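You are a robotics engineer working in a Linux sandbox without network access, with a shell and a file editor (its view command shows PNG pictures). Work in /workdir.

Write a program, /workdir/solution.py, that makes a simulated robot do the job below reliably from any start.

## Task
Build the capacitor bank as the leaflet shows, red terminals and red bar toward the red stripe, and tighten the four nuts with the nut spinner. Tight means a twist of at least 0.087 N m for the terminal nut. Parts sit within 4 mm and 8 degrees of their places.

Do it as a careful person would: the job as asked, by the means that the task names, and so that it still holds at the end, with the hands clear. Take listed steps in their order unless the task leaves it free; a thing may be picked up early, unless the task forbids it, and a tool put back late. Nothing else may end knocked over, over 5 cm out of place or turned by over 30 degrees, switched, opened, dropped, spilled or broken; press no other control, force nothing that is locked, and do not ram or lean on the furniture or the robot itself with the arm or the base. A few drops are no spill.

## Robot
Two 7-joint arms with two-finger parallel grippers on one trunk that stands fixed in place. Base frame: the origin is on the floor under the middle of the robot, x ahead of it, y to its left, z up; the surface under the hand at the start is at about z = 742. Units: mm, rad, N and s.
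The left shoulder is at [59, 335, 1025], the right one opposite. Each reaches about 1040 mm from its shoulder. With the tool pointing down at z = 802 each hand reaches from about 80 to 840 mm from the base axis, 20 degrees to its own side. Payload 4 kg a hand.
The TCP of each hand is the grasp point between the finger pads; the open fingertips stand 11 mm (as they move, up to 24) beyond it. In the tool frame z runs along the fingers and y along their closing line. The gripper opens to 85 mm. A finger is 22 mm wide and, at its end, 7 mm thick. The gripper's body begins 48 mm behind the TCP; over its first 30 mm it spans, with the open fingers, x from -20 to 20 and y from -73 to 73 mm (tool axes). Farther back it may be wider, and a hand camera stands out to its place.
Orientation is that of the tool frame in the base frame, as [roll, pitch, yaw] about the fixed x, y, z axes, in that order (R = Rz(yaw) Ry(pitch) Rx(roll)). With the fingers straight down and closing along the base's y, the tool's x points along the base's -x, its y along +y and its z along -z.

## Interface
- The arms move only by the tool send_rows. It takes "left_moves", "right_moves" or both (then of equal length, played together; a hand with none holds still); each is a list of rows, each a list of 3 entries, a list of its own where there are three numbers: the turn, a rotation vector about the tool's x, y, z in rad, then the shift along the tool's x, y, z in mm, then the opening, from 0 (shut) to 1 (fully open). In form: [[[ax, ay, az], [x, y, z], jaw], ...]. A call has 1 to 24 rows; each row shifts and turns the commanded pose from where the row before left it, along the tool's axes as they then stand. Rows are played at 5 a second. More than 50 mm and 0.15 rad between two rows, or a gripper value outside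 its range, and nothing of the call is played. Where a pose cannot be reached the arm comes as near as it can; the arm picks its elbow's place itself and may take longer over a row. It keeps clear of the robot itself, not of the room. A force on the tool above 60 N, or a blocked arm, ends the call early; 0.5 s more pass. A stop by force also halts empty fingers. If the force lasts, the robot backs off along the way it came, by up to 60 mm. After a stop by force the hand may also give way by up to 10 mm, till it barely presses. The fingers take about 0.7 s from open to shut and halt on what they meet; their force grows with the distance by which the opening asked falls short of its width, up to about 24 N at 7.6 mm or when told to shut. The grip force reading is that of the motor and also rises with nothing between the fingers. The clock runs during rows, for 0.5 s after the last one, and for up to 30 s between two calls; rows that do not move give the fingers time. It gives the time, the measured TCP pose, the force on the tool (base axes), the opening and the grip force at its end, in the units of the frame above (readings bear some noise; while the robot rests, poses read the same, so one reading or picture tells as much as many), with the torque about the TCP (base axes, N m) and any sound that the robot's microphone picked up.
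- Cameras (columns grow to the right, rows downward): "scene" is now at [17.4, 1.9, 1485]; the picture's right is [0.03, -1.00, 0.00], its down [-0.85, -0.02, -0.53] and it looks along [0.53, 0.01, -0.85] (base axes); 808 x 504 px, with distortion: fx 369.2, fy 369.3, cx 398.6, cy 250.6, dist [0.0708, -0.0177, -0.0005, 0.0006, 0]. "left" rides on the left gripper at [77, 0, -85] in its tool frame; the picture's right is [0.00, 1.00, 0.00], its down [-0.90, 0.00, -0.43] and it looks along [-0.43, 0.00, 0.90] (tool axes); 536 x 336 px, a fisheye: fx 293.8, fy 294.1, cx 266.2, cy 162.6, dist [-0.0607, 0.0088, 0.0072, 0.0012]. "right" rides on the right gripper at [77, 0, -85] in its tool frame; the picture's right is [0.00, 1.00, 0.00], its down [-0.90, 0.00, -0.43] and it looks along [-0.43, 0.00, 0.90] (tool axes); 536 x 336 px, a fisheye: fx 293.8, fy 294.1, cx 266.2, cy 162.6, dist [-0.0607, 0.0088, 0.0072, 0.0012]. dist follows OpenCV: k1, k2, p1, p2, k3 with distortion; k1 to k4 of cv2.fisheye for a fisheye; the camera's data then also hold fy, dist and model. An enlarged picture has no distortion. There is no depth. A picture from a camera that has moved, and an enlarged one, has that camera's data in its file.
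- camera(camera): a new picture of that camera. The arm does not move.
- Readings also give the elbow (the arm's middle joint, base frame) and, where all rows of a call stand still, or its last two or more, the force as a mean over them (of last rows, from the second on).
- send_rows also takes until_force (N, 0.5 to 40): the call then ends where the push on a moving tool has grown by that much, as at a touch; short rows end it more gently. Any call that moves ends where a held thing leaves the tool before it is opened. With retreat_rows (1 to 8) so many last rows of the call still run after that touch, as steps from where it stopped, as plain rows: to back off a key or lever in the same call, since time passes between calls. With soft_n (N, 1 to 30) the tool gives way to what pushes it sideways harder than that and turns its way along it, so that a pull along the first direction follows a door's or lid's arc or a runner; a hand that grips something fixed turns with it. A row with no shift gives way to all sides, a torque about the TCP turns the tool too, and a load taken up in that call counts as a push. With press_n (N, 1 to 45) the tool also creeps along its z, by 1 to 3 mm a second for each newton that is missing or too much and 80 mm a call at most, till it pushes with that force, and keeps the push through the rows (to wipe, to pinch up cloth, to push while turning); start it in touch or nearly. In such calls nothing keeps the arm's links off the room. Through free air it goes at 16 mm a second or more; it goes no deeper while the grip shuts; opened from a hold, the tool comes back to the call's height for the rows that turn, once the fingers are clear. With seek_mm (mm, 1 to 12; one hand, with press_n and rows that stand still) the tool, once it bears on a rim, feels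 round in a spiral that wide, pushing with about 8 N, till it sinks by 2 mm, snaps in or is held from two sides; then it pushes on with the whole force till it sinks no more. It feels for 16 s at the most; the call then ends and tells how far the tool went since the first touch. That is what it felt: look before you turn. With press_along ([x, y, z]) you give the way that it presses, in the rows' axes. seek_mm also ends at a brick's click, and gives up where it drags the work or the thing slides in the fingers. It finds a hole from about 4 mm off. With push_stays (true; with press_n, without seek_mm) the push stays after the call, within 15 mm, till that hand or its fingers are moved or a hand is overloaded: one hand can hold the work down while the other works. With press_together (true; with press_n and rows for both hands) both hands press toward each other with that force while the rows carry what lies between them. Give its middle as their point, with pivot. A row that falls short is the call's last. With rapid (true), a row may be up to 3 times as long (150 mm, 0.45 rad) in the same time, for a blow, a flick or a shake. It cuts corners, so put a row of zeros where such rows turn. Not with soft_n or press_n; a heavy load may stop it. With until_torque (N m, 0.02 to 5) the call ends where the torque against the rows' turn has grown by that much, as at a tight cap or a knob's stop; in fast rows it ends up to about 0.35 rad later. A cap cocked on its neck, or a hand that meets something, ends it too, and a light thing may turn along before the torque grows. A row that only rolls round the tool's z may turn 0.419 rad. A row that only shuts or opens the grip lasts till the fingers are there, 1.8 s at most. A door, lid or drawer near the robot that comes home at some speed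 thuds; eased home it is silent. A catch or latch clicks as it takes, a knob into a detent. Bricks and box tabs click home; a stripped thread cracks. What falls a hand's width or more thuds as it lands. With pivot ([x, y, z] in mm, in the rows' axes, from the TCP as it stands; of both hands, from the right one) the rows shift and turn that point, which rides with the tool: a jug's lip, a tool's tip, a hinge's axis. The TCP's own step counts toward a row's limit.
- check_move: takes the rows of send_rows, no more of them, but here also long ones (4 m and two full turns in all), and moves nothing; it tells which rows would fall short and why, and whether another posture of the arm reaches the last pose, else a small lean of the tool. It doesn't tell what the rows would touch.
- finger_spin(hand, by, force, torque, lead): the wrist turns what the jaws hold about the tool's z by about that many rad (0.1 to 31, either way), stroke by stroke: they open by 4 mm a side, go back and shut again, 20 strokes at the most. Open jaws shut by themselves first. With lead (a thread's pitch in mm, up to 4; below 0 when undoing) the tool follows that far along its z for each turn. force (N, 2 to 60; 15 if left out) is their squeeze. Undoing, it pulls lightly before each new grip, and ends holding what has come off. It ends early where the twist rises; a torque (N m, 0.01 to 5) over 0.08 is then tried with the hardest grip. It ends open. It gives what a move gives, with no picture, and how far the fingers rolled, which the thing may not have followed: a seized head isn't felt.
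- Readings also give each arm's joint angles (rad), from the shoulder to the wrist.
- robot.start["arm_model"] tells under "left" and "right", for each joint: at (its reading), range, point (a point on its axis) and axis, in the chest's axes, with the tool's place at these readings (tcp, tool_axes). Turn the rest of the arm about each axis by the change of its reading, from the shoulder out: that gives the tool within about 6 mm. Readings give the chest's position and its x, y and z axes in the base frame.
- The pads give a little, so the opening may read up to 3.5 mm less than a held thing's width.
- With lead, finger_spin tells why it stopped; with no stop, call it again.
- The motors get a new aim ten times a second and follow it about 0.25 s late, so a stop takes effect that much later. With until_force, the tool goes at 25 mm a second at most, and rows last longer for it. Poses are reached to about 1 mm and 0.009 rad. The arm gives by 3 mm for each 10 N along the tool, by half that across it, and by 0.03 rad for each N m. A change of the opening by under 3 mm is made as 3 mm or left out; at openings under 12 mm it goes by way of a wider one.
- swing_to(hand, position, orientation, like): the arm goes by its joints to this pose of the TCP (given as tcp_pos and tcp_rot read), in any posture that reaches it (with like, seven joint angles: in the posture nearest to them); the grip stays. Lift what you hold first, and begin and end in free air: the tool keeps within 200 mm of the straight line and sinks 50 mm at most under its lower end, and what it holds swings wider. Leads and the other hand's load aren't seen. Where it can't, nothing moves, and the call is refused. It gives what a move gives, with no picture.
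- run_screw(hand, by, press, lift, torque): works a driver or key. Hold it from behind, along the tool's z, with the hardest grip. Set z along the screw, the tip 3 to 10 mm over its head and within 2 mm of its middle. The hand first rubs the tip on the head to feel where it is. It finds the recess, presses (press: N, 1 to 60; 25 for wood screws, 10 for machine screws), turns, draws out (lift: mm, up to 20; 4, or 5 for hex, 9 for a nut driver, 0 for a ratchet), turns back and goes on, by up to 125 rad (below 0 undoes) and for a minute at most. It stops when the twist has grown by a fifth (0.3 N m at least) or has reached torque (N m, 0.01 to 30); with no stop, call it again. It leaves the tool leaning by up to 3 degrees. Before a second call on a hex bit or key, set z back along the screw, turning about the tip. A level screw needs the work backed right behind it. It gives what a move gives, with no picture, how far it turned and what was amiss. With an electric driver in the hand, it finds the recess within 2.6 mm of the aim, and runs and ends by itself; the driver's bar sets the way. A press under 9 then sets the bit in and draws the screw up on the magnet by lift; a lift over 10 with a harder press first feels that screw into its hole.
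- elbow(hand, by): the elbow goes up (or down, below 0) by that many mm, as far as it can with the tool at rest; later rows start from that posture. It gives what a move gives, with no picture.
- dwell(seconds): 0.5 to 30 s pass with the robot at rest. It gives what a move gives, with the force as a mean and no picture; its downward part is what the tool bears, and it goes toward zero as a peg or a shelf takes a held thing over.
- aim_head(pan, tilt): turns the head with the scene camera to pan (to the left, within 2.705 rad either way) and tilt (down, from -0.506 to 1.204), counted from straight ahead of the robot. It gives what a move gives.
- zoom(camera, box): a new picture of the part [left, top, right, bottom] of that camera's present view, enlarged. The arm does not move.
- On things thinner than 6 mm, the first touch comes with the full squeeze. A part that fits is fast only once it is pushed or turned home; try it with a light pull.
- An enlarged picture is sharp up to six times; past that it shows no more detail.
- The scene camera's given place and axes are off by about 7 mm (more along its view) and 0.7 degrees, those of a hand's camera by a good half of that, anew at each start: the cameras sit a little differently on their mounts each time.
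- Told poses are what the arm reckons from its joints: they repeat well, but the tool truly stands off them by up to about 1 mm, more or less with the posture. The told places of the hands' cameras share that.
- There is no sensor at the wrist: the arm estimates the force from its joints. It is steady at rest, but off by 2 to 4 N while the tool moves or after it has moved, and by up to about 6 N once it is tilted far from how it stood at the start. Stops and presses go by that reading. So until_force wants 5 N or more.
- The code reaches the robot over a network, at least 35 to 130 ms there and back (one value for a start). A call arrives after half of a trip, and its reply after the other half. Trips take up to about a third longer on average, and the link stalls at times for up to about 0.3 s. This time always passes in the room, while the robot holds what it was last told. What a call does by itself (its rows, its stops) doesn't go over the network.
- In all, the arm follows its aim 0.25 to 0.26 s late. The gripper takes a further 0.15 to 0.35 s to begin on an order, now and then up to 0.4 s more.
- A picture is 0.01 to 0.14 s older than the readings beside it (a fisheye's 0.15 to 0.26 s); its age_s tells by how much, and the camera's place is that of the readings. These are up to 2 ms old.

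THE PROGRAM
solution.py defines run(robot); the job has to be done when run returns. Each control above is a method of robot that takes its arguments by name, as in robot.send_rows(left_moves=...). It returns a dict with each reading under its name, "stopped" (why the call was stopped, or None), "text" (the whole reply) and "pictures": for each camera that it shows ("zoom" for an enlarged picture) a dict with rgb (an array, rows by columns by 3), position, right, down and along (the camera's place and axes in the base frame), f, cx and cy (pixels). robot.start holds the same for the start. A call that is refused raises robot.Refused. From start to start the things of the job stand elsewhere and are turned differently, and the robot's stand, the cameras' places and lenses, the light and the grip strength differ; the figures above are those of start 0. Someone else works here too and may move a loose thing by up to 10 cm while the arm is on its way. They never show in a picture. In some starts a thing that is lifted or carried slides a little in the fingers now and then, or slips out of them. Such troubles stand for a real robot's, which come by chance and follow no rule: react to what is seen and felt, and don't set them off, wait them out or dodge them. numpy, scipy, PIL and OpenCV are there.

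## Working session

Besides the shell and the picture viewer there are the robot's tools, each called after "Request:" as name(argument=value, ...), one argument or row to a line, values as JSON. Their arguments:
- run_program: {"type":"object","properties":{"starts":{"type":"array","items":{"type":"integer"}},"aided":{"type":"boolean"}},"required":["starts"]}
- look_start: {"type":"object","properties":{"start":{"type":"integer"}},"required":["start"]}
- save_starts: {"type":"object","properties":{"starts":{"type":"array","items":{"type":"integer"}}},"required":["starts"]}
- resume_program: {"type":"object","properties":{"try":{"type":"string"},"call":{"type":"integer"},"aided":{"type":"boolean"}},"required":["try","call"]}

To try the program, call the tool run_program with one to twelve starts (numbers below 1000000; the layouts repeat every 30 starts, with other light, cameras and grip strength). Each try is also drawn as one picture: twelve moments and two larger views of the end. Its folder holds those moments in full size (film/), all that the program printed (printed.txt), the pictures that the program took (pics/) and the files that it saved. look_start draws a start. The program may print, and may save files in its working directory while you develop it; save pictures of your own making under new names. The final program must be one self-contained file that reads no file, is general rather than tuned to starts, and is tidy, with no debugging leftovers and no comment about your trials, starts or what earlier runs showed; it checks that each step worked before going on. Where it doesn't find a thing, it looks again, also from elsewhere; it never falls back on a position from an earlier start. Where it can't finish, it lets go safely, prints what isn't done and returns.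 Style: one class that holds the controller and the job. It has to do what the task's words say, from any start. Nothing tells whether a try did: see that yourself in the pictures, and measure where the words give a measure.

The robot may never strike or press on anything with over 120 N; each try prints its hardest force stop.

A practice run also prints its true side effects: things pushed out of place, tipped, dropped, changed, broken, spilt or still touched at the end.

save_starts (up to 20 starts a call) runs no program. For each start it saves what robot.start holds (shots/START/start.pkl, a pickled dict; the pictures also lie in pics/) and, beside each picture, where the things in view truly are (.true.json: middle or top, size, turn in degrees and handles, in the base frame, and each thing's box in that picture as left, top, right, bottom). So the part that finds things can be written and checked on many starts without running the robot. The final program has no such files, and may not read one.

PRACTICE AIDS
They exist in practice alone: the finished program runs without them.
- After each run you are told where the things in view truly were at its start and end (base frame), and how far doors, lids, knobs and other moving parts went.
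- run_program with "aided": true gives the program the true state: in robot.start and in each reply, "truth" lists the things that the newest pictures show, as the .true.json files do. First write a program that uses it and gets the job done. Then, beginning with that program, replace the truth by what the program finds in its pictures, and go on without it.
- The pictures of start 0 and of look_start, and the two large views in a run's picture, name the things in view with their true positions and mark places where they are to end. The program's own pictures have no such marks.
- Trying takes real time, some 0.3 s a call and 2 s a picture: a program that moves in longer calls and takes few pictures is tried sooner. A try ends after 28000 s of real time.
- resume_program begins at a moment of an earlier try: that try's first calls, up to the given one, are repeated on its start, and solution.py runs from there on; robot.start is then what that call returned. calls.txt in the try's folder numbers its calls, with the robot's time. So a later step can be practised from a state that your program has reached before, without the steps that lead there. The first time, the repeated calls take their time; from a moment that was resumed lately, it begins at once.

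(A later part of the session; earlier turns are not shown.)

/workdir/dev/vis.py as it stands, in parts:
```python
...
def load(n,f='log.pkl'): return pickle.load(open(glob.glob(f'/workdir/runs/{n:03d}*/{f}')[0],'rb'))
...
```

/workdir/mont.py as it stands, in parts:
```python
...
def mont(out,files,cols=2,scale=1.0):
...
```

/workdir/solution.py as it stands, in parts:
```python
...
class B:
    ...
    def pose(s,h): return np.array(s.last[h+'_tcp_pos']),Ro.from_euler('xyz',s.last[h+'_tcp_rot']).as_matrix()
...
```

```bash
cd /workdir; cat dev/ba.py; cat dev/m2.py; cat dev/col.py; cat mont.py
```

```text
from vis import *
def blobs(p):
    ch=chan(p['rgb']);m=cv2.GaussianBlur(ch['warm'],(0,0),1.5)<-28
    m&=cv2.GaussianBlur(ch['blue'],(0,0),1.5)<25
    m=cv2.erode(cv2.morphologyEx(m.astype(np.uint8),cv2.MORPH_CLOSE,np.ones((7,7))),np.ones((15,15)))>0
    l=ch['lum'];d=cv2.GaussianBlur(l,(0,0),1.2)-cv2.GaussianBlur(l,(0,0),3);out=[]
    for sg in(1,-1):
        e=d*sg;pk=(e==cv2.dilate(e,np.ones((9,9))))&(e>1.8)&m;pk[:6]=0;pk[-6:]=0;pk[:,:6]=0;pk[:,-6:]=0
        for y,x in zip(*np.nonzero(pk)):
            dx=.5*(e[y,x-1]-e[y,x+1])/(e[y,x-1]-2*e[y,x]+e[y,x+1]);dy=.5*(e[y-1,x]-e[y+1,x])/(e[y-1,x]-2*e[y,x]+e[y+1,x])
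            out.append((x+dx,y+dy,sg))
    return np.array(out)
def back(p,C,u,z):
    d=np.c_[(u[:,0]-p['cx'])/p['f'],(u[:,1]-p['cy'])/p['f'],np.ones(len(u))]@C[:3,:3].T
    return C[:3,3]+d*((z-C[2,3])/d[:,2])[:,None]
def plate_model():
    return [(rect(0,0,75,42,4),'warm',1),(rect(0,-36.5,50,3.5,4,1),'warm',1)]
def calib(L,h):
    x=np.r_[np.zeros(6),405,76,742,np.radians(-100)];mod=plate_model();P=pts(mod)
    chs=[chan(e['pic']['rgb']) for e in L]
    for Ls in(30,20,12,6,3,3):
        M=[measure(e['pic'],camT(e['pic'])@T6(x[:6]),flat(*x[6:]),mod,Ls,ch) for e,ch in zip(L,chs)]
        def res(x):
            return np.concatenate([((proj(e['pic'],camT(e['pic'])@T6(x[:6]),ap(flat(*x[6:]),P))-u)*n).sum(1)*w for e,(u,n,w) in zip(L,M)])
        r=least_squares(res,x,loss='cauchy',f_scale=Ls/5,x_scale=[1,1,1,.005,.005,.005,1,1,1,.01]);x=r.x
    print(h,'mount',x[:3],np.degrees(x[3:6]),'plate',x[6:9],np.degrees(x[9]),'mad',np.median(abs(r.fun[r.fun!=0])))
    return x
def free(L,x):
    from scipy.spatial import cKDTree
    Cs=[camT(e['pic'])@T6(x[:6]) for e in L];B=[blobs(e['pic']) for e in L];z=x[8]
    C0=[c.copy() for c in Cs]
    for it,tol in enumerate((2,1.5,1,.7,.5,.5)):
        W=[back(e['pic'],C,b,z) for e,C,b in zip(L,Cs,B)]
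        A=np.vstack([np.c_[w[:,:2],b[:,2]*100] for w,b in zip(W,B)]);vi=np.concatenate([[i]*len(w) for i,w in enumerate(W)]);U=np.vstack(B)[:,:2]
        pr=np.array([q for q in cKDTree(A).query_pairs(tol) if vi[q[0]]!=vi[q[1]]])
        def res(v):
            Wn=np.vstack([back(e['pic'],C@T6(v[6*i:6*i+6]),b,z) for i,(e,C,b) in enumerate(zip(L,Cs,B))])
            return np.r_[(Wn[pr[:,0],:2]-Wn[pr[:,1],:2]).ravel()/np.std(Wn[:,:2]-Wn[:,:2].mean(0))*np.std(A[:,:2]-A[:,:2].mean(0)),((v+v0).reshape(-1,6)*[.1,.1,.1,20,20,20]).ravel()]
        v0=np.concatenate([V6(inv(a)@b) for a,b in zip(C0,Cs)])
        r=least_squares(res,0*v0,loss='soft_l1',f_scale=tol/5,x_scale=np.tile([1,1,1,.005,.005,.005],len(L)),max_nfev=8)
        Cs=[C@T6(r.x[6*i:6*i+6]) for i,C in enumerate(Cs)]
    print(len(pr),np.median(abs(r.fun)))
    return Cs,C0
if __name__=='__main__':
  for n,h in((5,'right'),(6,'left')):
    L=[e for e in load(n) if e['cam']==h and e['tag'] in('roll','shift','tilt')]
    x=calib(L,h);Cs,C0=free(L,x)

    for mode in('tcp','cam'):
        Ts=[toolT(e['last'],h) if mode=='tcp' else camT(e['pic']) for e in L]
        M0=inv(Ts[0])@Cs[0];c=np.array([405,76,x[8]])
        def fixed(v):
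            out=[]
            for C in Cs:
                C=C.copy();C[:3,3]=(C[:3,3]-c)*(1+v[12]);C=T6(v[6:12])@C;C[:3,3]+=c;out.append(C)
            return out
        def res(v):
            r=[]
            for T,C in zip(Ts,fixed(v)):
                d=C@inv(T@M0@T6(v[:6]));tc=ap(C,[0,33,110]);r.append(np.r_[ap(d,tc)-tc,V6(d)[3:]*200])
            return np.concatenate(r)
        r=least_squares(res,np.zeros(13));f=r.fun.reshape(-1,6)
        print(mode,'rms',f[:,:3].std(0),np.degrees(f[:,3:].std(0)/200),'world',r.x[6:9],np.degrees(r.x[9:12]),r.x[12],'mount',V6(M0@T6(r.x[:6]))[:3],np.degrees(V6(M0@T6(r.x[:6]))[3:]))
        if mode=='cam': print(np.c_[f[:,:3],np.degrees(f[:,3:]/200)].round(2).T)
        pickle.dump((x,fixed(r.x),M0@T6(r.x[:6])),open(f'/tmp/ba{n}{mode}.pkl','wb'))
from vis import *
def dims(views,build,x0,names,Ls=(8,4,3,3)):
    x=np.array(x0,float);chs=[chan(p['rgb']) for p,C in views]
    for L in Ls:
        mods=[build(x,C) for p,C in views]
        Ms=[measure(p,C,np.eye(4),m,L,ch) for (p,C),m,ch in zip(views,mods,chs)]
        def res(d): return np.concatenate([((proj(p,C,pts(build(x+d,C,x)))-u)*n).sum(1)*w for (p,C),(u,n,w) in zip(views,Ms)]+[d*.05])
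        r=least_squares(res,0*x,loss='cauchy',f_scale=max(.5,L/5));x=x+r.x
    print(dict(zip(names.split(),x.round(2).tolist())),'mad',np.median(abs(r.fun[r.fun!=0])).round(2))
    return x,[draw(p,C,np.eye(4),build(x,C),2) for p,C in views]
def tr(T,g): return ap(T,g[0]),g[1]@T[:3,:3].T,g[2]@T[:3,:3].T
def slot(c,hx,r,z,n=24):
    P,T,N=circle(c,r,z,n);P[:,0]+=np.sign(N[:,0])*(hx-r);return P,T,-N
def prism(g,z0,T,C,T0):
    P,Ta,N=g;vis=((ap(inv(T0),C[:3,3])-P)*N).sum(1)>0;P=P.copy();P[vis,2]=z0;return tr(T,(P,Ta,N))
if __name__=='__main__':
    ML=pickle.load(open('/tmp/ba6tcp.pkl','rb'))[2];MR=pickle.load(open('/tmp/ba5tcp.pkl','rb'))[2]
    V=lambda n,tag,h,M:[(e['pic'],toolT(e['last'],h)@M) for e in load(n) if e['tag']==tag and e['cam']==h]
    def cap(x,C,x0=None):
        T=flat(x[0],x[1],0,np.radians(x[2]))
        return [(tr(T,circle((0,0),x[3],x[4],60)),'warm',-1),(tr(T,circle((x[5],0),x[6],x[7])),'warm',1),(tr(T,circle((x[5],0),x[8],x[9])),'warm',-1),(tr(T,circle((-x[5],0),x[8],x[9])),'lum',1),(tr(T,circle((0,0),x[10],x[11],60)),'warm',1)]
    x,im=dims(V(6,'cap','left',ML),cap,[431.5,217.2,-80.4,20,822,11,9,821,6,827,24.5,820],'x y yaw rd zd half rw zw rc zc ro zo')
    def plate(x,C,x0=None):
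        x0=x if x0 is None else x0
        T=flat(x[0],x[1],x[3],np.radians(x[2]));T0=flat(x0[0],x0[1],x0[3],np.radians(x0[2]))
        f=lambda g,s:(g[0]*s,g[1],g[2])
        return [(prism(f(rect(0,0,75,42,1),[x[4]/75,x[5]/42,x[6]]),0,T,C,T0),'warm',1),(tr(T,(lambda g:(g[0]*[x[7]/50,x[9]/3.5,x[10]]+[0,x[8],0],g[1],g[2]))(rect(0,0,50,3.5,1,1))),'warm',1)]
    x,im2=dims(V(6,'roll','left',ML)+V(6,'tilt','left',ML)+V(6,'shift','left',ML),plate,[404.6,75.3,-100.3,742.4,75,42,4,50,-36.5,3.5,4],'x y yaw z hx hy t sx sy sh sz')
    def bar(x,C,x0=None):
        x0=x if x0 is None else x0
        T=flat(x[0],x[1],x[3],np.radians(x[2]));T0=flat(x0[0],x0[1],x0[3],np.radians(x0[2]))
        f=lambda g,s:(g[0]*s,g[1],g[2])
        return [(prism(f(rect(s*30,0,11,7,1,2,2),[x[4]/41,x[5]/7,x[6]]),0,T,C,T0),'warm',1) for s in(1,-1)]+[(prism(slot((s*x[7],0),x[8],x[9],x[6]),0,T,C,T0),'warm',1) for s in(1,-1)]
    x,im3=dims(V(3,'blue bus bar','right',MR),bar,[324,-80,133,741,41,7,2.5,31,4.5,3.5],'x y yaw z hx hy t half sx sr')
    def bar2(x,C,x0=None):
        x0=x if x0 is None else x0
        T=flat(x[0],x[1],741,np.radians(x[2]));T0=flat(x0[0],x0[1],741,np.radians(x0[2]))
        f=lambda g,s:(g[0]*s,g[1],g[2])
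        return [(prism(f(rect(0,0,46,23,1,4,2),[x[3]/46,x[4]/23,x[5]]),0,T,C,T0),'warm',1)]+[(prism(slot((s*x[6],t*x[7]),x[8],x[9],x[5]),0,T,C,T0),'warm',1) for s in(1,-1) for t in(1,-1)]
    x,im4=dims(V(3,'cream insulating barrier','right',MR),bar2,[484,313,-86,46,23,2.5,31,11,7.5,6.5],'x y yaw hx hy t half row sx sr')
    mont('/tmp/a.png',[im[0][100:800,200:900],im2[3][200:900,200:900],im3[0][200:900,200:900],im4[0][200:900,150:850]],2,1)
from vis import *
import json
def projraw(p,P):
    Q=ap(inv(camT(p)),P);K=np.array([[p['f'],0,p['cx']],[0,p['fy'],p['cy']],[0,0,1.]])
    if p['model']=='fisheye': return cv2.fisheye.projectPoints(Q[None],np.zeros(3),np.zeros(3),K,np.array(p['dist']))[0][0]
    return cv2.projectPoints(Q,np.zeros(3),np.zeros(3),K,np.array(p['dist'],float))[0][:,0]
if __name__=='__main__':
  ims=[]
  for s in range(15):
    d=pickle.load(open(f'../shots/{s}/start.pkl','rb'));line=[]
    for c in('scene','left','right'):
        p=d['pictures'][c];f=cv2.GaussianBlur(p['rgb'].astype(np.float32),(0,0),1);w=chan(f)['warm']
        m=(w<-25)&(f[...,1]>30);med=np.median(f[m],0)
        nz=(p['rgb'][...,1].astype(float)-f[...,1])[cv2.erode(m.astype(np.uint8),np.ones((5,5)))>0].std()
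        g=(abs(w)<25)&(f[...,1]>90);gm=np.median(f[g]/f[g][:,1:2],0)
        line.append(f"{c[0]} mat {med.astype(int)} r/g {med[0]/med[1]:.2f} b/g {med[2]/med[1]:.2f} grey {gm[0]:.2f} {gm[2]:.2f} n {nz:.1f}")
        if c=='right': ims.append(p['rgb'][:260,:,::-1])
    print(s,' | '.join(line))
  mont('/tmp/a.png',ims,3,1)
import sys,cv2,numpy as np
def mont(out,files,cols=2,scale=1.0):
    ims=[cv2.imread(f) if isinstance(f,str) else f for f in files]
    ims=[cv2.resize(i,None,fx=scale,fy=scale,interpolation=cv2.INTER_AREA if scale<1 else cv2.INTER_CUBIC) for i in ims]
    h=max(i.shape[0] for i in ims);w=max(i.shape[1] for i in ims)
    rows=(len(ims)+cols-1)//cols
    M=np.zeros((rows*h,cols*w,3),np.uint8)
    for k,i in enumerate(ims):
        M[k//cols*h:k//cols*h+i.shape[0],k%cols*w:k%cols*w+i.shape[1]]=i
    cv2.imwrite(out,M)
if __name__=='__main__':
    mont(sys.argv[1],sys.argv[4:],int(sys.argv[2]),float(sys.argv[3]))
```

View /workdir/start0/pics/000_scene.png

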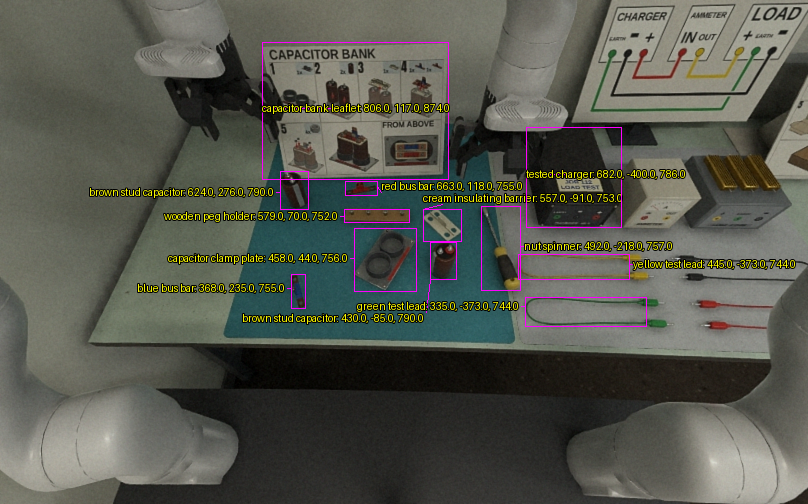

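```bash
cd /workdir; ls shots/3 shots/3/pics; cat shots/3/pics/*scene.true.json | head -c 3500; echo; python3 -c "
import pickle
d=pickle.load(open('shots/3/start.pkl','rb'))
print(d.keys())
print(d['arm_model'])
print({k:v for k,v in d['pictures']['left'].items() if k!='rgb'})
"
```

```text
shots/3:
pics
start.pkl

shots/3/pics:
000_left.json
000_left.png
000_left.true.json
000_right.json
000_right.png
000_right.true.json
000_scene.json
000_scene.png
000_scene.true.json
{"time_s": 0.0, "things": [{"name": "capacitor clamp plate", "centre": [543.0, 170.0, 756.0], "size": [150.0, 84.0, 29.0], "yaw": 159.0, "tilt": 0, "foot_top_z": [742.0, 771.0], "box": [299, 189, 358, 247]}, {"name": "brown stud capacitor", "centre": [338.0, -101.0, 790.0], "size": [50.0, 50.0, 96.0], "yaw": -147.0, "tilt": 0, "foot_top_z": [742.0, 838.0], "box": [436, 270, 466, 308]}, {"name": "brown stud capacitor", "centre": [367.0, 200.0, 790.0], "size": [50.0, 50.0, 96.0], "yaw": -5.0, "tilt": 0, "foot_top_z": [742.0, 838.0], "box": [287, 256, 320, 295]}, {"name": "cream insulating barrier", "centre": [578.0, -192.0, 753.0], "size": [92.0, 46.0, 22.0], "yaw": 168.0, "tilt": 0, "foot_top_z": [742.0, 764.0], "box": [468, 190, 491, 222]}, {"name": "red bus bar", "centre": [436.0, -162.0, 755.0], "size": [82.0, 14.0, 27.0], "yaw": 81.0, "tilt": 0, "foot_top_z": [742.0, 769.0], "box": [455, 248, 492, 262]}, {"name": "blue bus bar", "centre": [336.0, -18.0, 755.0], "size": [82.0, 14.0, 27.0], "yaw": -165.0, "tilt": 0, "foot_top_z": [742.0, 769.0], "box": [401, 280, 418, 316]}, {"name": "terminal nut", "centre": [452.0, 45.0, 760.0], "size": [10.0, 12.0, 5.0], "yaw": -75.0, "tilt": 0, "foot_top_z": [758.0, 762.0]}, {"name": "terminal nut", "centre": [463.0, 5.0, 760.0], "size": [10.0, 12.0, 5.0], "yaw": -75.0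, "tilt": 0, "foot_top_z": [758.0, 762.0]}, {"name": "terminal nut", "centre": [474.0, -36.0, 760.0], "size": [10.0, 12.0, 5.0], "yaw": -75.0, "tilt": 0, "foot_top_z": [758.0, 762.0]}, {"name": "terminal nut", "centre": [485.0, -76.0, 760.0], "size": [10.0, 12.0, 5.0], "yaw": -75.0, "tilt": 0, "foot_top_z": [758.0, 762.0]}, {"name": "wooden peg holder", "centre": [468.0, -16.0, 752.0], "size": [160.0, 36.0, 20.0], "yaw": -75.0, "tilt": 0, "foot_top_z": [742.0, 762.0], "box": [372, 229, 444, 258]}, {"name": "nut spinner", "centre": [389.0, -275.0, 757.0], "size": [229.0, 34.0, 30.0], "yaw": 4.0, "tilt": 0, "foot_top_z": [742.0, 772.0], "handles": [[321.0, -279.0, 756.0]], "box": [514, 228, 552, 326]}, {"name": "capacitor bank leaflet", "centre": [794.0, 10.0, 874.0], "size": [420.0, 193.0, 265.0], "yaw": -95.0, "tilt": 0, "foot_top_z": [742.0, 1007.0], "box": [303, 23, 484, 173]}]}
dict_keys(['stopped', 'text', 't', 'left_tcp_pos', 'left_tcp_rot', 'left_force', 'left_wrist_torque', 'left_width', 'left_grasp_force', 'left_joint angles', 'left_elbow', 'right_tcp_pos', 'right_tcp_rot', 'right_force', 'right_wrist_torque', 'right_width', 'right_grasp_force', 'right_joint angles', 'right_elbow', 'chest position', 'chest axes', 'head pan, tilt', 'pictures', 'arm_model'])
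{'left': {'at': [-0.15097, 0.37437, -0.51557, 1.50535, 0.18902, 1.31161, 2.75971], 'range': [[-3.05433, 3.05433], [-2.19911, 2.19911], [-3.05433, 3.05433], [0.03491, 2.53073], [-3.05433, 3.05433], [-2.04204, 2.04204], [-3.05433, 3.05433]], 'point': [[60.0, 330.0, -128.4], [59.2, 335.3, 0.0], [134.3, 353.2, 195.8], [208.3, 358.8, 392.8], [393.1, 277.6, 340.5], [488.0, 239.2, 313.3], [487.9, 239.2, 145.8]], 'axis': [[0.0, 0.0, -1.0], [-0.1504, 0.9886, 0.0], [0.3615, 0.055, 0.9307], [0.3228, 0.9291, -0.1803], [0.8965, -0.3613, -0.2565], [0.3741, 0.9274, 0.0012], [0.0002, 0.0013, -1.0]], 'slides': [False, False, False, False, False, False, False], 'tcp': [488.0, 239.4, 3.8], 'tool_axes': [[-1.0, 0.0016, -0.0002], [0.0016, 1.0, 0.0013], [0.0002, 0.0013, -1.0]]}, 'right': {'at': [0.16808, 0.36757, -0.51191, 1.3912, 0.17977, 1.42785, 2.46545], 'range': [[-3.05433, 3.05433], [-2.19911, 2.19911], [-3.05433, 3.05433], [0.03491, 2.53073], [-3.05433, 3.05433], [-2.04204, 2.04204], [-3.05433, 3.05433]], 'point': [[60.0, -330.0, -128.4], [60.9, -335.3, 0.0], [136.5, -328.9, 196.3], [207.2, -311.3, 393.8], [364.3, -177.1, 365.4], [445.9, -111.3, 350.4], [446.0, -111.2, 183.0]], 'axis': [[0.0, 0.0, 1.0], [-0.1674, 0.9859, 0.0], [-0.3542, -0.0601, -0.9332], [-0.5966, 0.783, 0.176], [-0.7718, -0.6199, 0.1415], [-0.6263, 0.7795, -0.001], [-0.0014, 0.0001, 1.0]], 'slides': [False, False, False, False, False, False, False], 'tcp': [446.2, -111.2, 40.9], 'tool_axes': [[-1.0, -0.0006, -0.0014], [-0.0006, 1.0, -0.0001], [0.0014, -0.0001, -1.0]]}}
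{'position': array([ 410.5,  240.2, 1113.5]), 'right': array([0.0032, 1.    , 0.001 ]), 'down': array([ 0.9033, -0.0033,  0.429 ]), 'along': array([ 4.290e-01, -5.000e-04, -9.033e-01]), 'f': 293.8, 'cx': 266.2, 'cy': 162.6, 'fy': 294.1, 'dist': array([-0.0607,  0.0088,  0.0072,  0.0012]), 'model': 'fisheye', 'age_s': 0.204}
```

```bash
cd /workdir; cat > dev/lay.py <<'E'
import json,numpy as np
SH={'L':np.array([59,335.]),'R':np.array([59,-335.])}
short={'capacitor clamp plate':'plate','brown stud capacitor':'cap','cream insulating barrier':'barr','red bus bar':'red','blue bus bar':'blue','wooden peg holder':'hold','nut spinner':'spin'}
def things(s): return json.load(open(f'/workdir/shots/{s}/pics/000_scene.true.json'))['things']
if __name__=='__main__':
  for s in range(15):
    o=[]
    for t in things(s):
        if t['name'] in short:
            c=np.array(t['centre'][:2]);o.append(f"{short[t['name']]}({c[0]:.0f},{c[1]:.0f},{t['yaw']:.0f})L{np.linalg.norm(c-SH['L']):.0f}R{np.linalg.norm(c-SH['R']):.0f}")
    print(s,' '.join(o))
E
python3 dev/lay.py; ls runs/006_start1/pics | head -50; cat runs/006_start1/calls.txt | head -20
```

```text
0 plate(458,44,-27)L494R550 cap(624,276,128)L568R832 cap(430,-85,20)L560R447 barr(557,-91,-140)L655R555 red(663,118,105)L642R755 blue(368,235,-158)L325R648 spin(492,-218,10)L702R449 hold(579,70,-90)L584R659
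1 plate(405,76,-100)L432R537 cap(432,217,10)L391R666 cap(265,259,57)L220R629 barr(484,313,-86)L426R775 red(277,156,65)L282R537 blue(324,-80,133)L492R368 hold(558,3,-84)L599R603 spin(495,-202,-7)L692R456
2 plate(399,156,94)L384R597 cap(575,232,165)L526R767 cap(361,316,-159)L303R718 barr(275,126,67)L301R509 red(418,-23,11)L507R476 blue(490,-67,96)L589R508 spin(334,-73,0)L492R380 hold(525,85,-95)L529R627
3 plate(543,170,159)L511R699 cap(338,-101,-147)L518R364 cap(367,200,-5)L336R617 barr(578,-192,168)L740R538 red(436,-162,81)L624R415 blue(336,-18,-165)L449R421 hold(468,-16,-75)L539R519 spin(389,-275,4)L694R335
4 plate(446,252,-111)L396R703 cap(325,103,-77)L353R512 cap(352,-97,126)L522R377 barr(446,-158,90)L627R426 red(578,-66,123)L656R585 blue(260,-126,91)L503R290 spin(421,-260,-5)L696R370 hold(484,-16,-91)L551R531
5 plate(401,-86,-76)L542R423 cap(557,9,-108)L595R605 cap(516,-113,-12)L640R508 barr(595,-201,-14)L758R552 red(529,118,172)L518R653 blue(379,-341,112)L748R320 spin(564,-356,9)L856R505 hold(634,16,-94)L658R674
6 plate(400,38,-179)L452R505 cap(272,-121,-65)L503R302 cap(264,2,-46)L391R394 barr(468,-121,84)L613R462 red(309,-191,161)L582R289 blue(403,-165,-77)L607R384 spin(344,-274,11)L672R291 hold(551,-10,-102)L601R590
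7 plate(369,132,-5)L371R561 cap(429,-34,99)L523R477 cap(560,133,-15)L540R686 barr(553,-172,-51)L708R520 red(407,-160,-65)L605R390 blue(334,-137,76)L546R339 spin(516,-293,-2)L777R459 hold(606,-16,-64)L650R633
8 plate(314,-8,23)L427R415 cap(312,232,-40)L273R621 cap(453,26,89)L501R534 barr(467,-140,-104)L626R452 red(435,180,145)L407R638 blue(587,-49,125)L653R600 spin(427,-228,-3)L673R383 hold(563,131,-52)L544R686
9 plate(454,-51,-92)L552R486 cap(550,109,-114)L541R662 cap(545,210,54)L502R730 barr(538,-216,121)L730R494 red(445,-208,-123)L666R406 blue(346,-120,-4)L538R359 spin(422,-323,-4)L751R363 hold(598,-23,-86)L647R623
10 plate(439,-58,91)L547R470 cap(508,130,25)L494R646 cap(341,-89,-98)L509R374 barr(618,-70,-99)L690R619 red(366,221,-98)L327R635 blue(613,74,122)L612R689 spin(501,-252,16)L735R450 hold(549,-4,-91)L596R591
11 plate(476,-17,-94)L546R524 cap(480,173,164)L451R660 cap(650,72,152)L647R718 barr(363,-222,-13)L635R324 red(693,-32,83)L733R703 blue(358,-41,-92)L480R419 spin(555,-195,17)L726R515 hold(577,-50,-90)L645R591
12 plate(415,-80,-90)L547R438 cap(298,2,115)L410R413 cap(466,107,81)L467R601 barr(436,-241,-77)L688R389 red(488,-117,-94)L623R481 blue(269,-162,40)L540R272 hold(545,-58,-88)L625R559 spin(451,-367,6)L804R393
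13 plate(434,52,-93)L470R539 cap(418,186,77)L389R633 cap(463,-147,-149)L629R446 barr(293,33,124)L382R436 red(586,-70,146)L665R590 blue(396,-147,79)L588R386 spin(506,-262,13)L746R453 hold(551,106,-79)L543R661
14 plate(315,117,-131)L336R519 cap(430,-215,70)L663R390 cap(473,54,-154)L500R568 barr(544,-243,19)L755R494 red(297,-150,18)L540R301 blue(468,-99,0)L596R472 hold(576,-50,-111)L645R590 spin(354,-350,-9)L746R295
000_left.json
000_left.png
000_right.json
000_right.png
000_scene.json
000_scene.png
006_zoom.json
006_zoom.png
010_zoom.json
010_zoom.png
013_zoom.json
013_zoom.png
017_zoom.json
017_zoom.png
020_zoom.json
020_zoom.png
024_zoom.json
024_zoom.png
027_zoom.json
027_zoom.png
031_zoom.json
031_zoom.png
034_zoom.json
034_zoom.png
038_zoom.json
038_zoom.png
041_zoom.json
041_zoom.png
045_zoom.json
045_zoom.png
048_zoom.json
048_zoom.png
053_zoom.json
053_zoom.png
057_zoom.json
057_zoom.png
060_zoom.json
060_zoom.png
064_zoom.json
064_zoom.png
069_zoom.json
069_zoom.png
072_zoom.json
072_zoom.png
076_zoom.json
076_zoom.png
079_zoom.json
079_zoom.png
084_zoom.json
084_zoom.png
1 2.2 s send_rows
2 6.1 s send_rows
3 9.6 s send_rows
4 10.7 s dwell
5 10.8 s zoom
6 13.5 s send_rows
7 14.5 s dwell
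8 14.6 s zoom
9 16.6 s send_rows
10 17.8 s dwell
11 17.9 s zoom
12 19.9 s send_rows
13 20.9 s dwell
14 21.0 s zoom
15 22.9 s send_rows
16 24.0 s dwell
17 24.1 s zoom
18 26.2 s send_rows
19 27.2 s dwell
20 27.3 s zoom
```

```bash
cd /workdir/dev; python3 - <<'E'
from vis import *
for n in (3,5,6):
    print(n,[(i,e['tag'][:8],e['cam'][0],int(e['pic']['f'])) for i,e in enumerate(load(n))])
L3=load(3);L6=load(6)
def first(L,t,k=0): return [e for e in L if e['tag'].startswith(t)][k]['pic']['rgb'][...,::-1]
ims=[first(L3,'cream'),first(L3,'blue'),first(L6,'cap'),first(L6,'roll'),first(L6,'spin'),first(L3,'terminal') if any(e['tag'].startswith('terminal') for e in L3) else first(L3,'wood')]
mont('/tmp/a.png',ims,3,1)
E
```

```text
3 [(0, 'cream in', 'r', 694), (1, 'cream in', 'r', 709), (2, 'red bus ', 'r', 734), (3, 'red bus ', 'r', 734), (4, 'blue bus', 'r', 734), (5, 'blue bus', 'r', 735), (6, 'terminal', 'r', 1402), (7, 'terminal', 'r', 1402), (8, 'capacito', 'r', 446), (9, 'capacito', 'r', 445)]
5 [(0, 'roll', 'r', 492), (1, 'roll', 'r', 490), (2, 'roll', 'r', 491), (3, 'roll', 'r', 491), (4, 'roll', 'r', 491), (5, 'roll', 'r', 492), (6, 'roll', 'r', 491), (7, 'shift', 'r', 468), (8, 'shift', 'r', 458), (9, 'shift', 'r', 497), (10, 'shift', 'r', 457), (11, 'shift', 'r', 468), (12, 'shift', 'r', 499), (13, 'tilt', 'r', 486), (14, 'tilt', 'r', 488), (15, 'tilt', 'r', 486), (16, 'tilt', 'r', 490), (17, 'roll', 'l', 428), (18, 'roll', 'l', 426), (19, 'roll', 'l', 427), (20, 'roll', 'l', 426), (21, 'roll', 'l', 435), (22, 'roll', 'l', 387), (23, 'roll', 'l', 491), (24, 'shift', 'l', 450), (25, 'shift', 'l', 451), (26, 'shift', 'l', 452), (27, 'shift', 'l', 451), (28, 'shift', 'l', 453), (29, 'shift', 'l', 454), (30, 'tilt', 'l', 486), (31, 'tilt', 'l', 489), (32, 'tilt', 'l',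 487), (33, 'tilt', 'l', 490)]
6 [(0, 'roll', 'l', 491), (1, 'roll', 'l', 491), (2, 'roll', 'l', 492), (3, 'roll', 'l', 492), (4, 'roll', 'l', 492), (5, 'roll', 'l', 491), (6, 'roll', 'l', 491), (7, 'shift', 'l', 439), (8, 'shift', 'l', 453), (9, 'shift', 'l', 433), (10, 'shift', 'l', 436), (11, 'shift', 'l', 466), (12, 'shift', 'l', 499), (13, 'tilt', 'l', 487), (14, 'tilt', 'l', 487), (15, 'tilt', 'l', 486), (16, 'tilt', 'l', 487), (17, 'cap', 'l', 1010), (18, 'cap', 'l', 1010), (19, 'cap', 'l', 1011), (20, 'cap', 'l', 1127), (21, 'fing', 'l', 336), (22, 'fing', 'l', 637), (23, 'fing', 'l', 637), (24, 'fing', 'l', 637), (25, 'gr', 's', 1028), (26, 'gr', 's', 1028), (27, 'spin', 'r', 807), (28, 'spin', 'r', 807), (29, 'spin', 'r', 805), (30, 'spin', 'r', 805), (31, 'spin', 'r', 368)]
```

View /tmp/a.png

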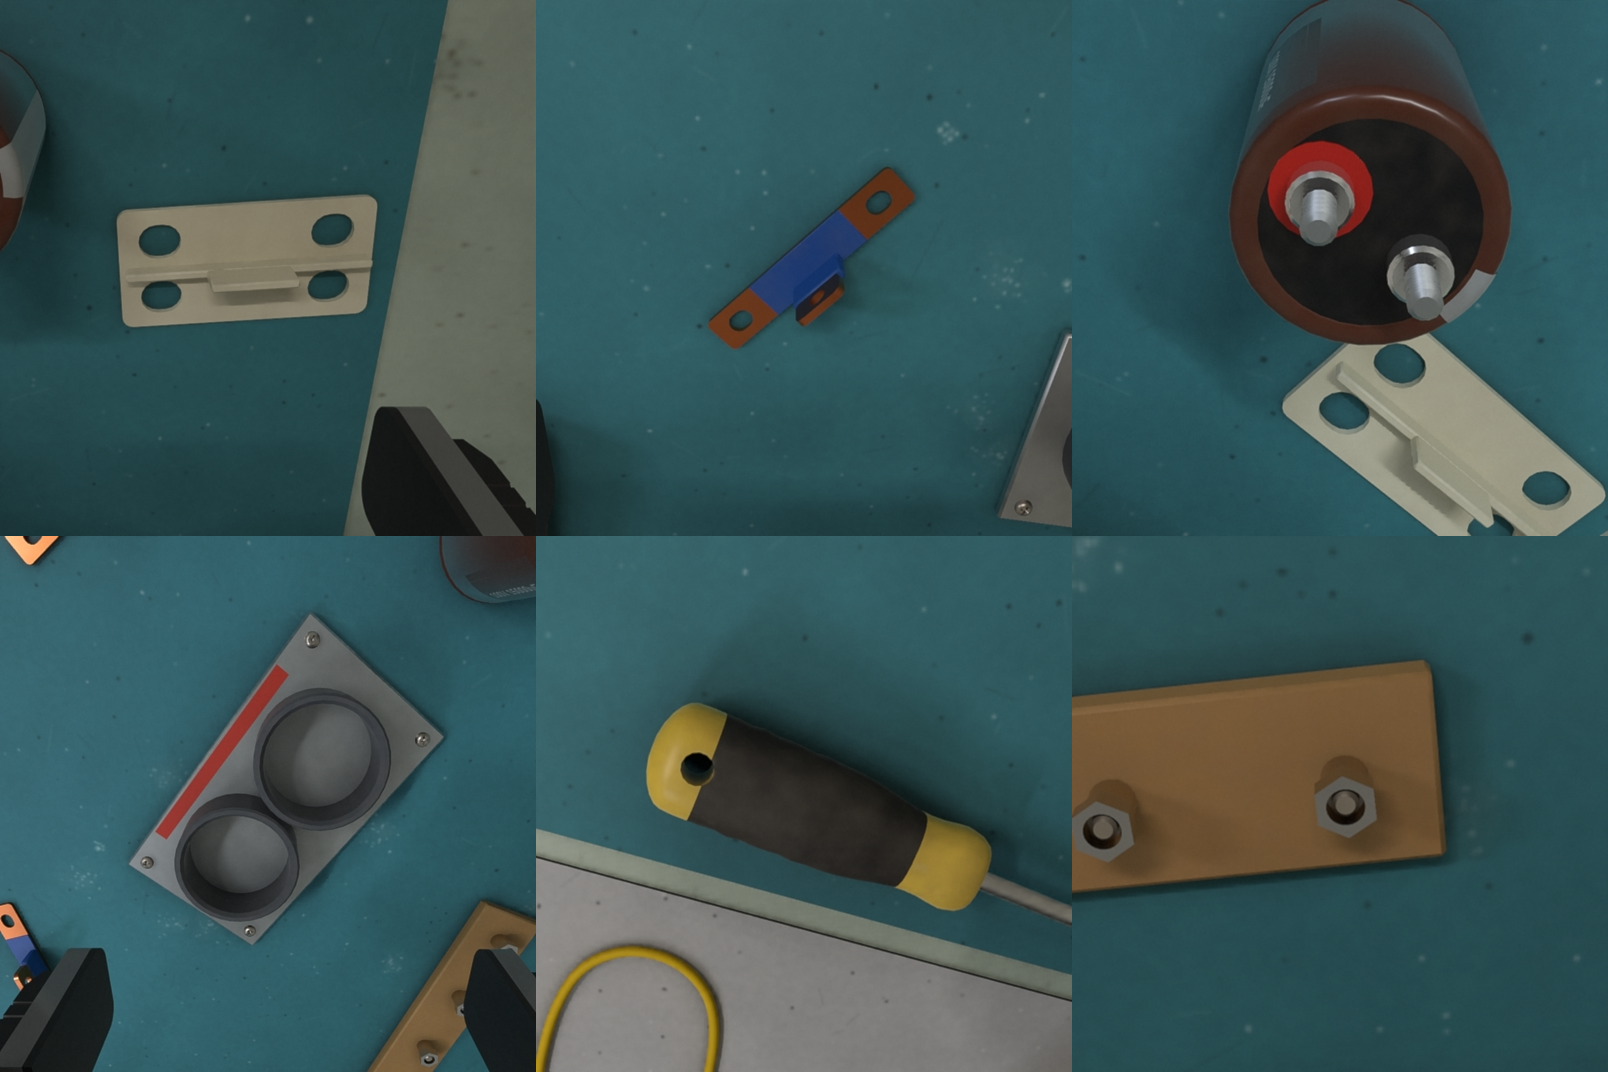

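```bash
mkdir -p /workdir/src; cd /workdir; cat > src/main.py <<'E'
"""Builds the capacitor bank from its leaflet and tightens the four nuts with the nut spinner."""
import cv2
import numpy as np
from numpy.linalg import inv, norm
from scipy.optimize import least_squares
from scipy.spatial.transform import Rotation

HANDS = ("left", "right")
SIDE = {"left": 1, "right": -1}
SHOULDER = {"left": np.array([59.0, 335.0, 1025.0]), "right": np.array([59.0, -335.0, 1025.0])}
UPPER_ARM, FOREARM, WRIST_TO_TCP = 420.8, 314.4, 309.0
TABLE = 742.0
CRUISE = TABLE + 210
FULL_OPENING = 85.0


def frame(position=(0, 0, 0), turn=(0, 0, 0)):
    """The 4 x 4 frame with that origin and rotation vector."""
    result = np.eye(4)
    result[:3, :3] = Rotation.from_rotvec(turn).as_matrix()
    result[:3, 3] = position
    return result


def flat(x, y, z, yaw=0.0):
    return frame((x, y, z), (0, 0, yaw))


def downward(x, y, z, yaw):
    """A tool frame with the fingers straight down and its x axis toward yaw."""
    return flat(x, y, z, yaw) @ frame(turn=(np.pi, 0, 0))


def lifted(pose, by):
    return frame((0, 0, by)) @ pose


def turn_of(pose):
    return Rotation.from_matrix(pose[:3, :3]).as_rotvec()


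def yaw_of(pose):
    return np.arctan2(pose[1, 0], pose[0, 0])


def wrap(angle):
    return (angle + np.pi) % (2 * np.pi) - np.pi


def place(pose, points):
    return np.asarray(points, float) @ pose[:3, :3].T + pose[:3, 3]


def project(view, points):
    seen = place(inv(view["camera"]), points)
    return seen[..., :2] / np.maximum(seen[..., 2:], 1.0) * view["f"] + view["centre"]


class Builder:
    """Controls both arms and does the job."""

    def __init__(self, robot):
        self.robot = robot
        self.readings = robot.start
        self.opening = {hand: FULL_OPENING for hand in HANDS}
        self.lens = {hand: robot.start["pictures"][hand] for hand in HANDS} if "arm_model" in robot.start else {}
        self.mount = {hand: inv(self.tool(hand)) @ self.told_camera(self.lens[hand]) for hand in self.lens}
        self.correction = {}

    # Arms

    def call(self, name, **arguments):
        self.readings = getattr(self.robot, name)(**arguments)
        return self.readings

    def tool(self, hand):
        turn = Rotation.from_euler("xyz", self.readings[hand + "_tcp_rot"]).as_rotvec()
        return frame(self.readings[hand + "_tcp_pos"], turn)

    def play(self, hand, poses, **options):
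        """Sends the hand through these poses and tells why it was stopped, if it was."""
        rows = []
        for before, after in zip([self.tool(hand)] + poses, poses):
            step = inv(before) @ after
            rows.append([turn_of(step).tolist(), step[:3, 3].tolist(), self.opening[hand] / FULL_OPENING])
        for first in range(0, len(rows), 24):
            stopped = self.call("send_rows", **{hand + "_moves": rows[first:first + 24]}, **options)["stopped"]
            if stopped:
                return stopped
        return None

    def line(self, hand, goal, step=40.0, turn=0.13):
        """Poses along the straight way to goal."""
        start = self.tool(hand)
        shift, spin = goal[:3, 3] - start[:3, 3], turn_of(inv(start) @ goal)
        count = int(max(1, np.ceil(norm(shift) / step), np.ceil(norm(spin) / turn)))
        return [frame(shift * part) @ start @ frame(turn=spin * part) for part in np.arange(1, count + 1) / count]

    def follow(self, hand, poses):
        """Plays poses through free air; the hand has to arrive."""
        stopped = self.play(hand, poses)
        miss = inv(poses[-1]) @ self.tool(hand)
        if stopped or norm(miss[:3, 3]) > 10 or norm(turn_of(miss)) > 0.05:
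            raise RuntimeError(f"the {hand} hand did not arrive ({stopped or 'out of reach'})")

    def move(self, hand, goal, step=40.0):
        self.follow(hand, self.line(hand, goal, step))

    def grip(self, hand, opening):
        """Drives the fingers to that opening and returns the one that they reach."""
        self.opening[hand] = float(opening)
        self.play(hand, [self.tool(hand)] * 3)
        return self.readings[hand + "_width"]

    @staticmethod
    def bearing(hand, position):
        """Distance and direction of a position from the hand's shoulder, seen from above."""
        x, y = position[:2] - SHOULDER[hand][:2]
        return np.hypot(x, y), np.arctan2(y, x)

    @staticmethod
    def reach(height):
        """How far from its shoulder a downward hand gets at that height."""
        return np.sqrt((UPPER_ARM + FOREARM - 10) ** 2 - (height + WRIST_TO_TCP - SHOULDER["left"][2]) ** 2)

    def roll(self, hand, pose):
        """The wrist's roll in that downward pose; at zero the camera is on the far side."""
        return wrap(yaw_of(pose) - self.bearing(hand, pose[:3, 3])[1])

    def above(self, hand, position, height, roll):
        """The reachable downward pose at that height that is nearest to position."""
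        distance, direction = self.bearing(hand, position)
        distance = np.clip(distance, 250, self.reach(height))
        x, y = SHOULDER[hand][:2] + distance * np.array([np.cos(direction), np.sin(direction)])
        return downward(x, y, height, direction + roll)

    def swing(self, hand, goal, joints=None):
        """Goes to goal by the joints; unless told otherwise, with the elbow straight up."""
        if joints is None:
            wrist = place(goal, (0, 0, -WRIST_TO_TCP))
            distance, direction = self.bearing(hand, wrist)
            span = norm(wrist - SHOULDER[hand])
            bend = np.arccos(min(1, (span ** 2 - UPPER_ARM ** 2 - FOREARM ** 2) / (2 * UPPER_ARM * FOREARM)))
            lean = np.arcsin(distance / span) - np.arcsin(FOREARM * np.sin(bend) / span)
            joints = [-SIDE[hand] * direction, lean, 0, bend, 0, np.pi - lean - bend, -SIDE[hand] * self.roll(hand, goal)]
        orientation = Rotation.from_matrix(goal[:3, :3]).as_euler("xyz")
        reply = self.call("swing_to", hand=hand, position=goal[:3, 3].tolist(), orientation=orientation.tolist(),
                          like=[float(angle) for angle in joints])
        if reply["stopped"]:
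            raise RuntimeError(f"the {hand} arm was stopped ({reply['stopped']})")

    def travel(self, hand, goal):
        """Takes a downward hand over everything on the table to the place above goal."""
        start, end = self.tool(hand)[:3, 3], goal[:3, 3]
        roll = self.roll(hand, self.tool(hand))
        corners = [start] + [np.r_[point[:2], max(point[2], CRUISE)] for point in (start, end)]
        poses = []
        for first, last in zip(corners, corners[1:]):
            count = int(np.ceil(norm(last - first) / 32))
            poses += [self.above(hand, point, point[2], roll) for point in np.linspace(first, last, count + 1)[1:]]
        if poses:
            self.follow(hand, poses)
        self.swing(hand, self.above(hand, end, corners[-1][2], np.clip(self.roll(hand, goal), -2.9, 2.9)))

    def park(self, hand):
        """Takes the hand up and aside, out of the way of the head's camera and of the other arm."""
        direction = 0.0 if hand == "left" else -0.4
        x, y = SHOULDER[hand][:2] + 300 * np.array([np.cos(direction), np.sin(direction)])
        if norm(self.tool(hand)[:3, 3] - (x, y, 1220)) > 20:
            self.travel(hand, downward(x, y, 1220, direction + SIDE[hand] * np.pi / 2))

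    # Pictures

    @staticmethod
    def told_camera(picture):
        axes = np.column_stack([picture["right"], picture["down"], picture["along"]])
        return frame(picture["position"], Rotation.from_matrix(axes).as_rotvec())

    def zoom(self, camera, box):
        picture = self.robot.zoom(camera=camera, box=[float(edge) for edge in box])["pictures"]["zoom"]
        told = self.told_camera(picture)
        return {"name": camera, "rgb": picture["rgb"], "f": picture["f"], "centre": (picture["cx"], picture["cy"]),
                "told": told, "camera": told @ self.correction.get(camera, np.eye(4))}

    def look(self, hand, point, radius):
        """An enlarged picture of the hand's camera that holds everything within radius of point."""
        self.call("dwell", seconds=0.5)
        lens = self.lens[hand]
        seen = place(inv(self.tool(hand) @ self.mount[hand] @ self.correction.get(hand, np.eye(4))), point)
        angle = np.arctan2(norm(seen[:2]), seen[2])
        bent = angle * (1 + lens["dist"][0] * angle ** 2)
        middle = seen[:2] / max(norm(seen[:2]), 1e-6) * bent * lens["f"] + (lens["cx"], lens["cy"])
        size = np.array(lens["rgb"].shape[1::-1])
        half = np.clip(lens["f"] * np.arctan2(radius, norm(seen)), 40, size / 2)
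        middle = np.clip(middle, half, size - half)
        return self.zoom(hand, np.r_[middle - half, middle + half])
E
cat > dev/h1.py <<'E'


import pickle,time
def run(robot):
    b=Builder(robot);log=[]
    truth=robot.start['truth']
    def rec(tag,v): log.append(dict(tag=tag,view=v,rd={k:x for k,x in b.readings.items() if k not in('pictures','text','truth','arm_model')}))
    t0=time.time()
    def st(h): print(h,'t',b.readings['t'],'real %.0f'%(time.time()-t0),b.readings[h+'_tcp_pos'],b.readings[h+'_joint angles'],b.readings[h+'_elbow'])
    try:
        for h in HANDS: b.park(h);st(h)
        b.call('aim_head',pan=0.0,tilt=1.0)
        rec('survey',b.zoom('scene',[170,85,630,372]))
        things=truth['things'] if isinstance(truth,dict) else truth
        rng=np.random.default_rng(int(b.readings['left_tcp_pos'][0]*10))
        for h in HANDS:
            for t in things:
                if any(k in t['name'] for k in('lead','leaflet','terminal nut','charger')): continue
                c=np.array(t['centre'],float)
                hh='left' if b.bearing('left',c)[0]<620 and 'spinner' not in t['name'] else 'right'
                if hh!=h: continue
                g=b.above(h,c,CRUISE,rng.uniform(-2.5,2.5));b.travel(h,g);st(h)
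                rec('wide '+t['name'],b.look(h,c,400))
                if 'plate' in t['name'] or 'spinner' in t['name']: continue
                b.move(h,b.above(h,c,max(t['foot_top_z'][1]+45,880),b.roll(h,g)))
                rec('near '+t['name'],b.look(h,c+[0,0,30*('capacitor' in t['name'])],90 if 'holder' in t['name'] else 55))
            b.park(h);st(h)
    except Exception:
        import traceback;traceback.print_exc()
    pickle.dump((things,log),open('log.pkl','wb'))
E
cat src/main.py dev/h1.py > solution.py
```

```text
(no output)
```

Request:
run_program(
  starts=[30],
  aided=true,
)

```text
start 30: the program ran to its end; ended at 141 s after 60 calls; force stops 0; side effects: none; picture: runs/007_start30/film.png
truly, at the start (base frame, mm): capacitor clamp plate middle [458.0, 44.0, 756.0], turned -27.0 degrees; brown stud capacitor middle [624.0, 276.0, 790.0], turned 128.0 degrees; brown stud capacitor middle [430.0, -85.0, 790.0], turned 20.0 degrees; cream insulating barrier middle [557.0, -91.0, 753.0], turned -140.0 degrees; red bus bar middle [663.0, 118.0, 755.0], turned 105.0 degrees; blue bus bar middle [368.0, 235.0, 755.0], turned -158.0 degrees; terminal nut middle [579.0, 133.0, 760.0], turned -90.0 degrees; terminal nut middle [579.0, 91.0, 760.0], turned -90.0 degrees; terminal nut middle [579.0, 49.0, 760.0], turned -90.0 degrees; terminal nut middle [579.0, 7.0, 760.0], turned -90.0 degrees; nut spinner middle [492.0, -218.0, 757.0], turned 10.0 degrees; wooden peg holder middle [579.0, 70.0, 752.0], turned -90.0 degrees; yellow test lead middle [445.0, -373.0, 744.0]; tested charger middle [682.0, -400.0, 786.0], turned -90.0 degrees; green test lead middle [335.0, -373.0, 744.0]; capacitor bank leaflet middle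 [806.0, 117.0, 874.0], turned -86.0 degrees
truly, at the end (base frame, mm): capacitor clamp plate middle [458.0, 44.0, 756.0], turned -27.0 degrees; brown stud capacitor middle [624.0, 276.0, 790.0], turned 128.0 degrees; brown stud capacitor middle [430.0, -85.0, 790.0], turned 20.0 degrees; cream insulating barrier middle [557.0, -91.0, 753.0], turned -140.0 degrees; red bus bar middle [663.0, 118.0, 755.0], turned 105.0 degrees; blue bus bar middle [368.0, 235.0, 755.0], turned -158.0 degrees; terminal nut middle [579.0, 91.0, 760.0], turned -90.0 degrees; terminal nut middle [579.0, 49.0, 760.0], turned -90.0 degrees; terminal nut middle [579.0, 7.0, 760.0], turned -90.0 degrees
left t 15.2 real 16 [359.2, 334.8, 1219.9] [-0.382, 0.0, -0.36, 1.3, 0.0, 1.84, -1.545] [56.0, 334.9, 1446.0]
right t 31.9 real 35 [335.5, -451.6, 1219.7] [-0.634, 0.0, -0.213, 1.3, -0.002, 1.84, -1.548] [56.1, -334.1, 1445.8]
left t 38.9 real 45 [458.3, 43.9, 952.4] [0.618, 0.508, -0.005, 1.491, 0.005, 1.145, -1.199] [229.9, 216.0, 1392.0]
left t 50.5 real 62 [623.9, 276.4, 952.0] [0.08, 0.681, -0.028, 1.182, 0.023, 1.278, 1.396] [325.1, 314.0, 1351.9]
left t 59.2 real 77 [430.0, -85.3, 952.5] [0.826, 0.658, -0.028, 1.222, 0.017, 1.262, 1.621] [238.2, 144.0, 1358.0]
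left t 68.0 real 91 [367.8, 234.7, 952.4] [0.34, 0.15, 0.049, 2.026, -0.007, 0.963, 2.164] [121.0, 314.0, 1440.8]
left t 76.6 real 106 [579.1, 69.8, 952.0] [0.478, 0.717, 0.037, 1.112, -0.028, 1.314, 1.517] [308.1, 207.0, 1342.1]
left t 94.8 real 131 [358.7, 335.2, 1220.4] [0.103, -0.012, 0.126, 1.312, -0.002, 1.843, -1.55] [56.1, 335.9, 1446.1]
right t 106.1 real 146 [557.3, -91.3, 952.0] [0.429, 0.649, -0.026, 1.241, 0.016, 1.255, 0.527] [292.9, -228.9, 1360.1]
right t 117.4 real 162 [607.2, 76.6, 952.0] [0.627, 1.07, -0.049, 0.393, 0.042, 1.677, 2.243] [362.0, -117.9, 1227.1]
right t 127.1 real 177 [491.9, -217.8, 952.0] [0.236, 0.417, -0.021, 1.646, 0.01, 1.084, 1.534] [227.1, -295.0, 1409.9]
right t 141.2 real 194 [335.1, -451.8, 1219.6] [-0.18, -0.012, 0.237, 1.312, 0.003, 1.84, -1.552] [56.2, -335.0, 1445.8]
```

```bash
cd /workdir; sed -i 's/SHOULDER\[hand\]\[:2\] + 300 \* np.array/SHOULDER[hand][:2] + 345 * np.array/; s/1220/1180/g' src/main.py; cat src/main.py dev/h1.py > solution.py
```

```text
(no output)
```

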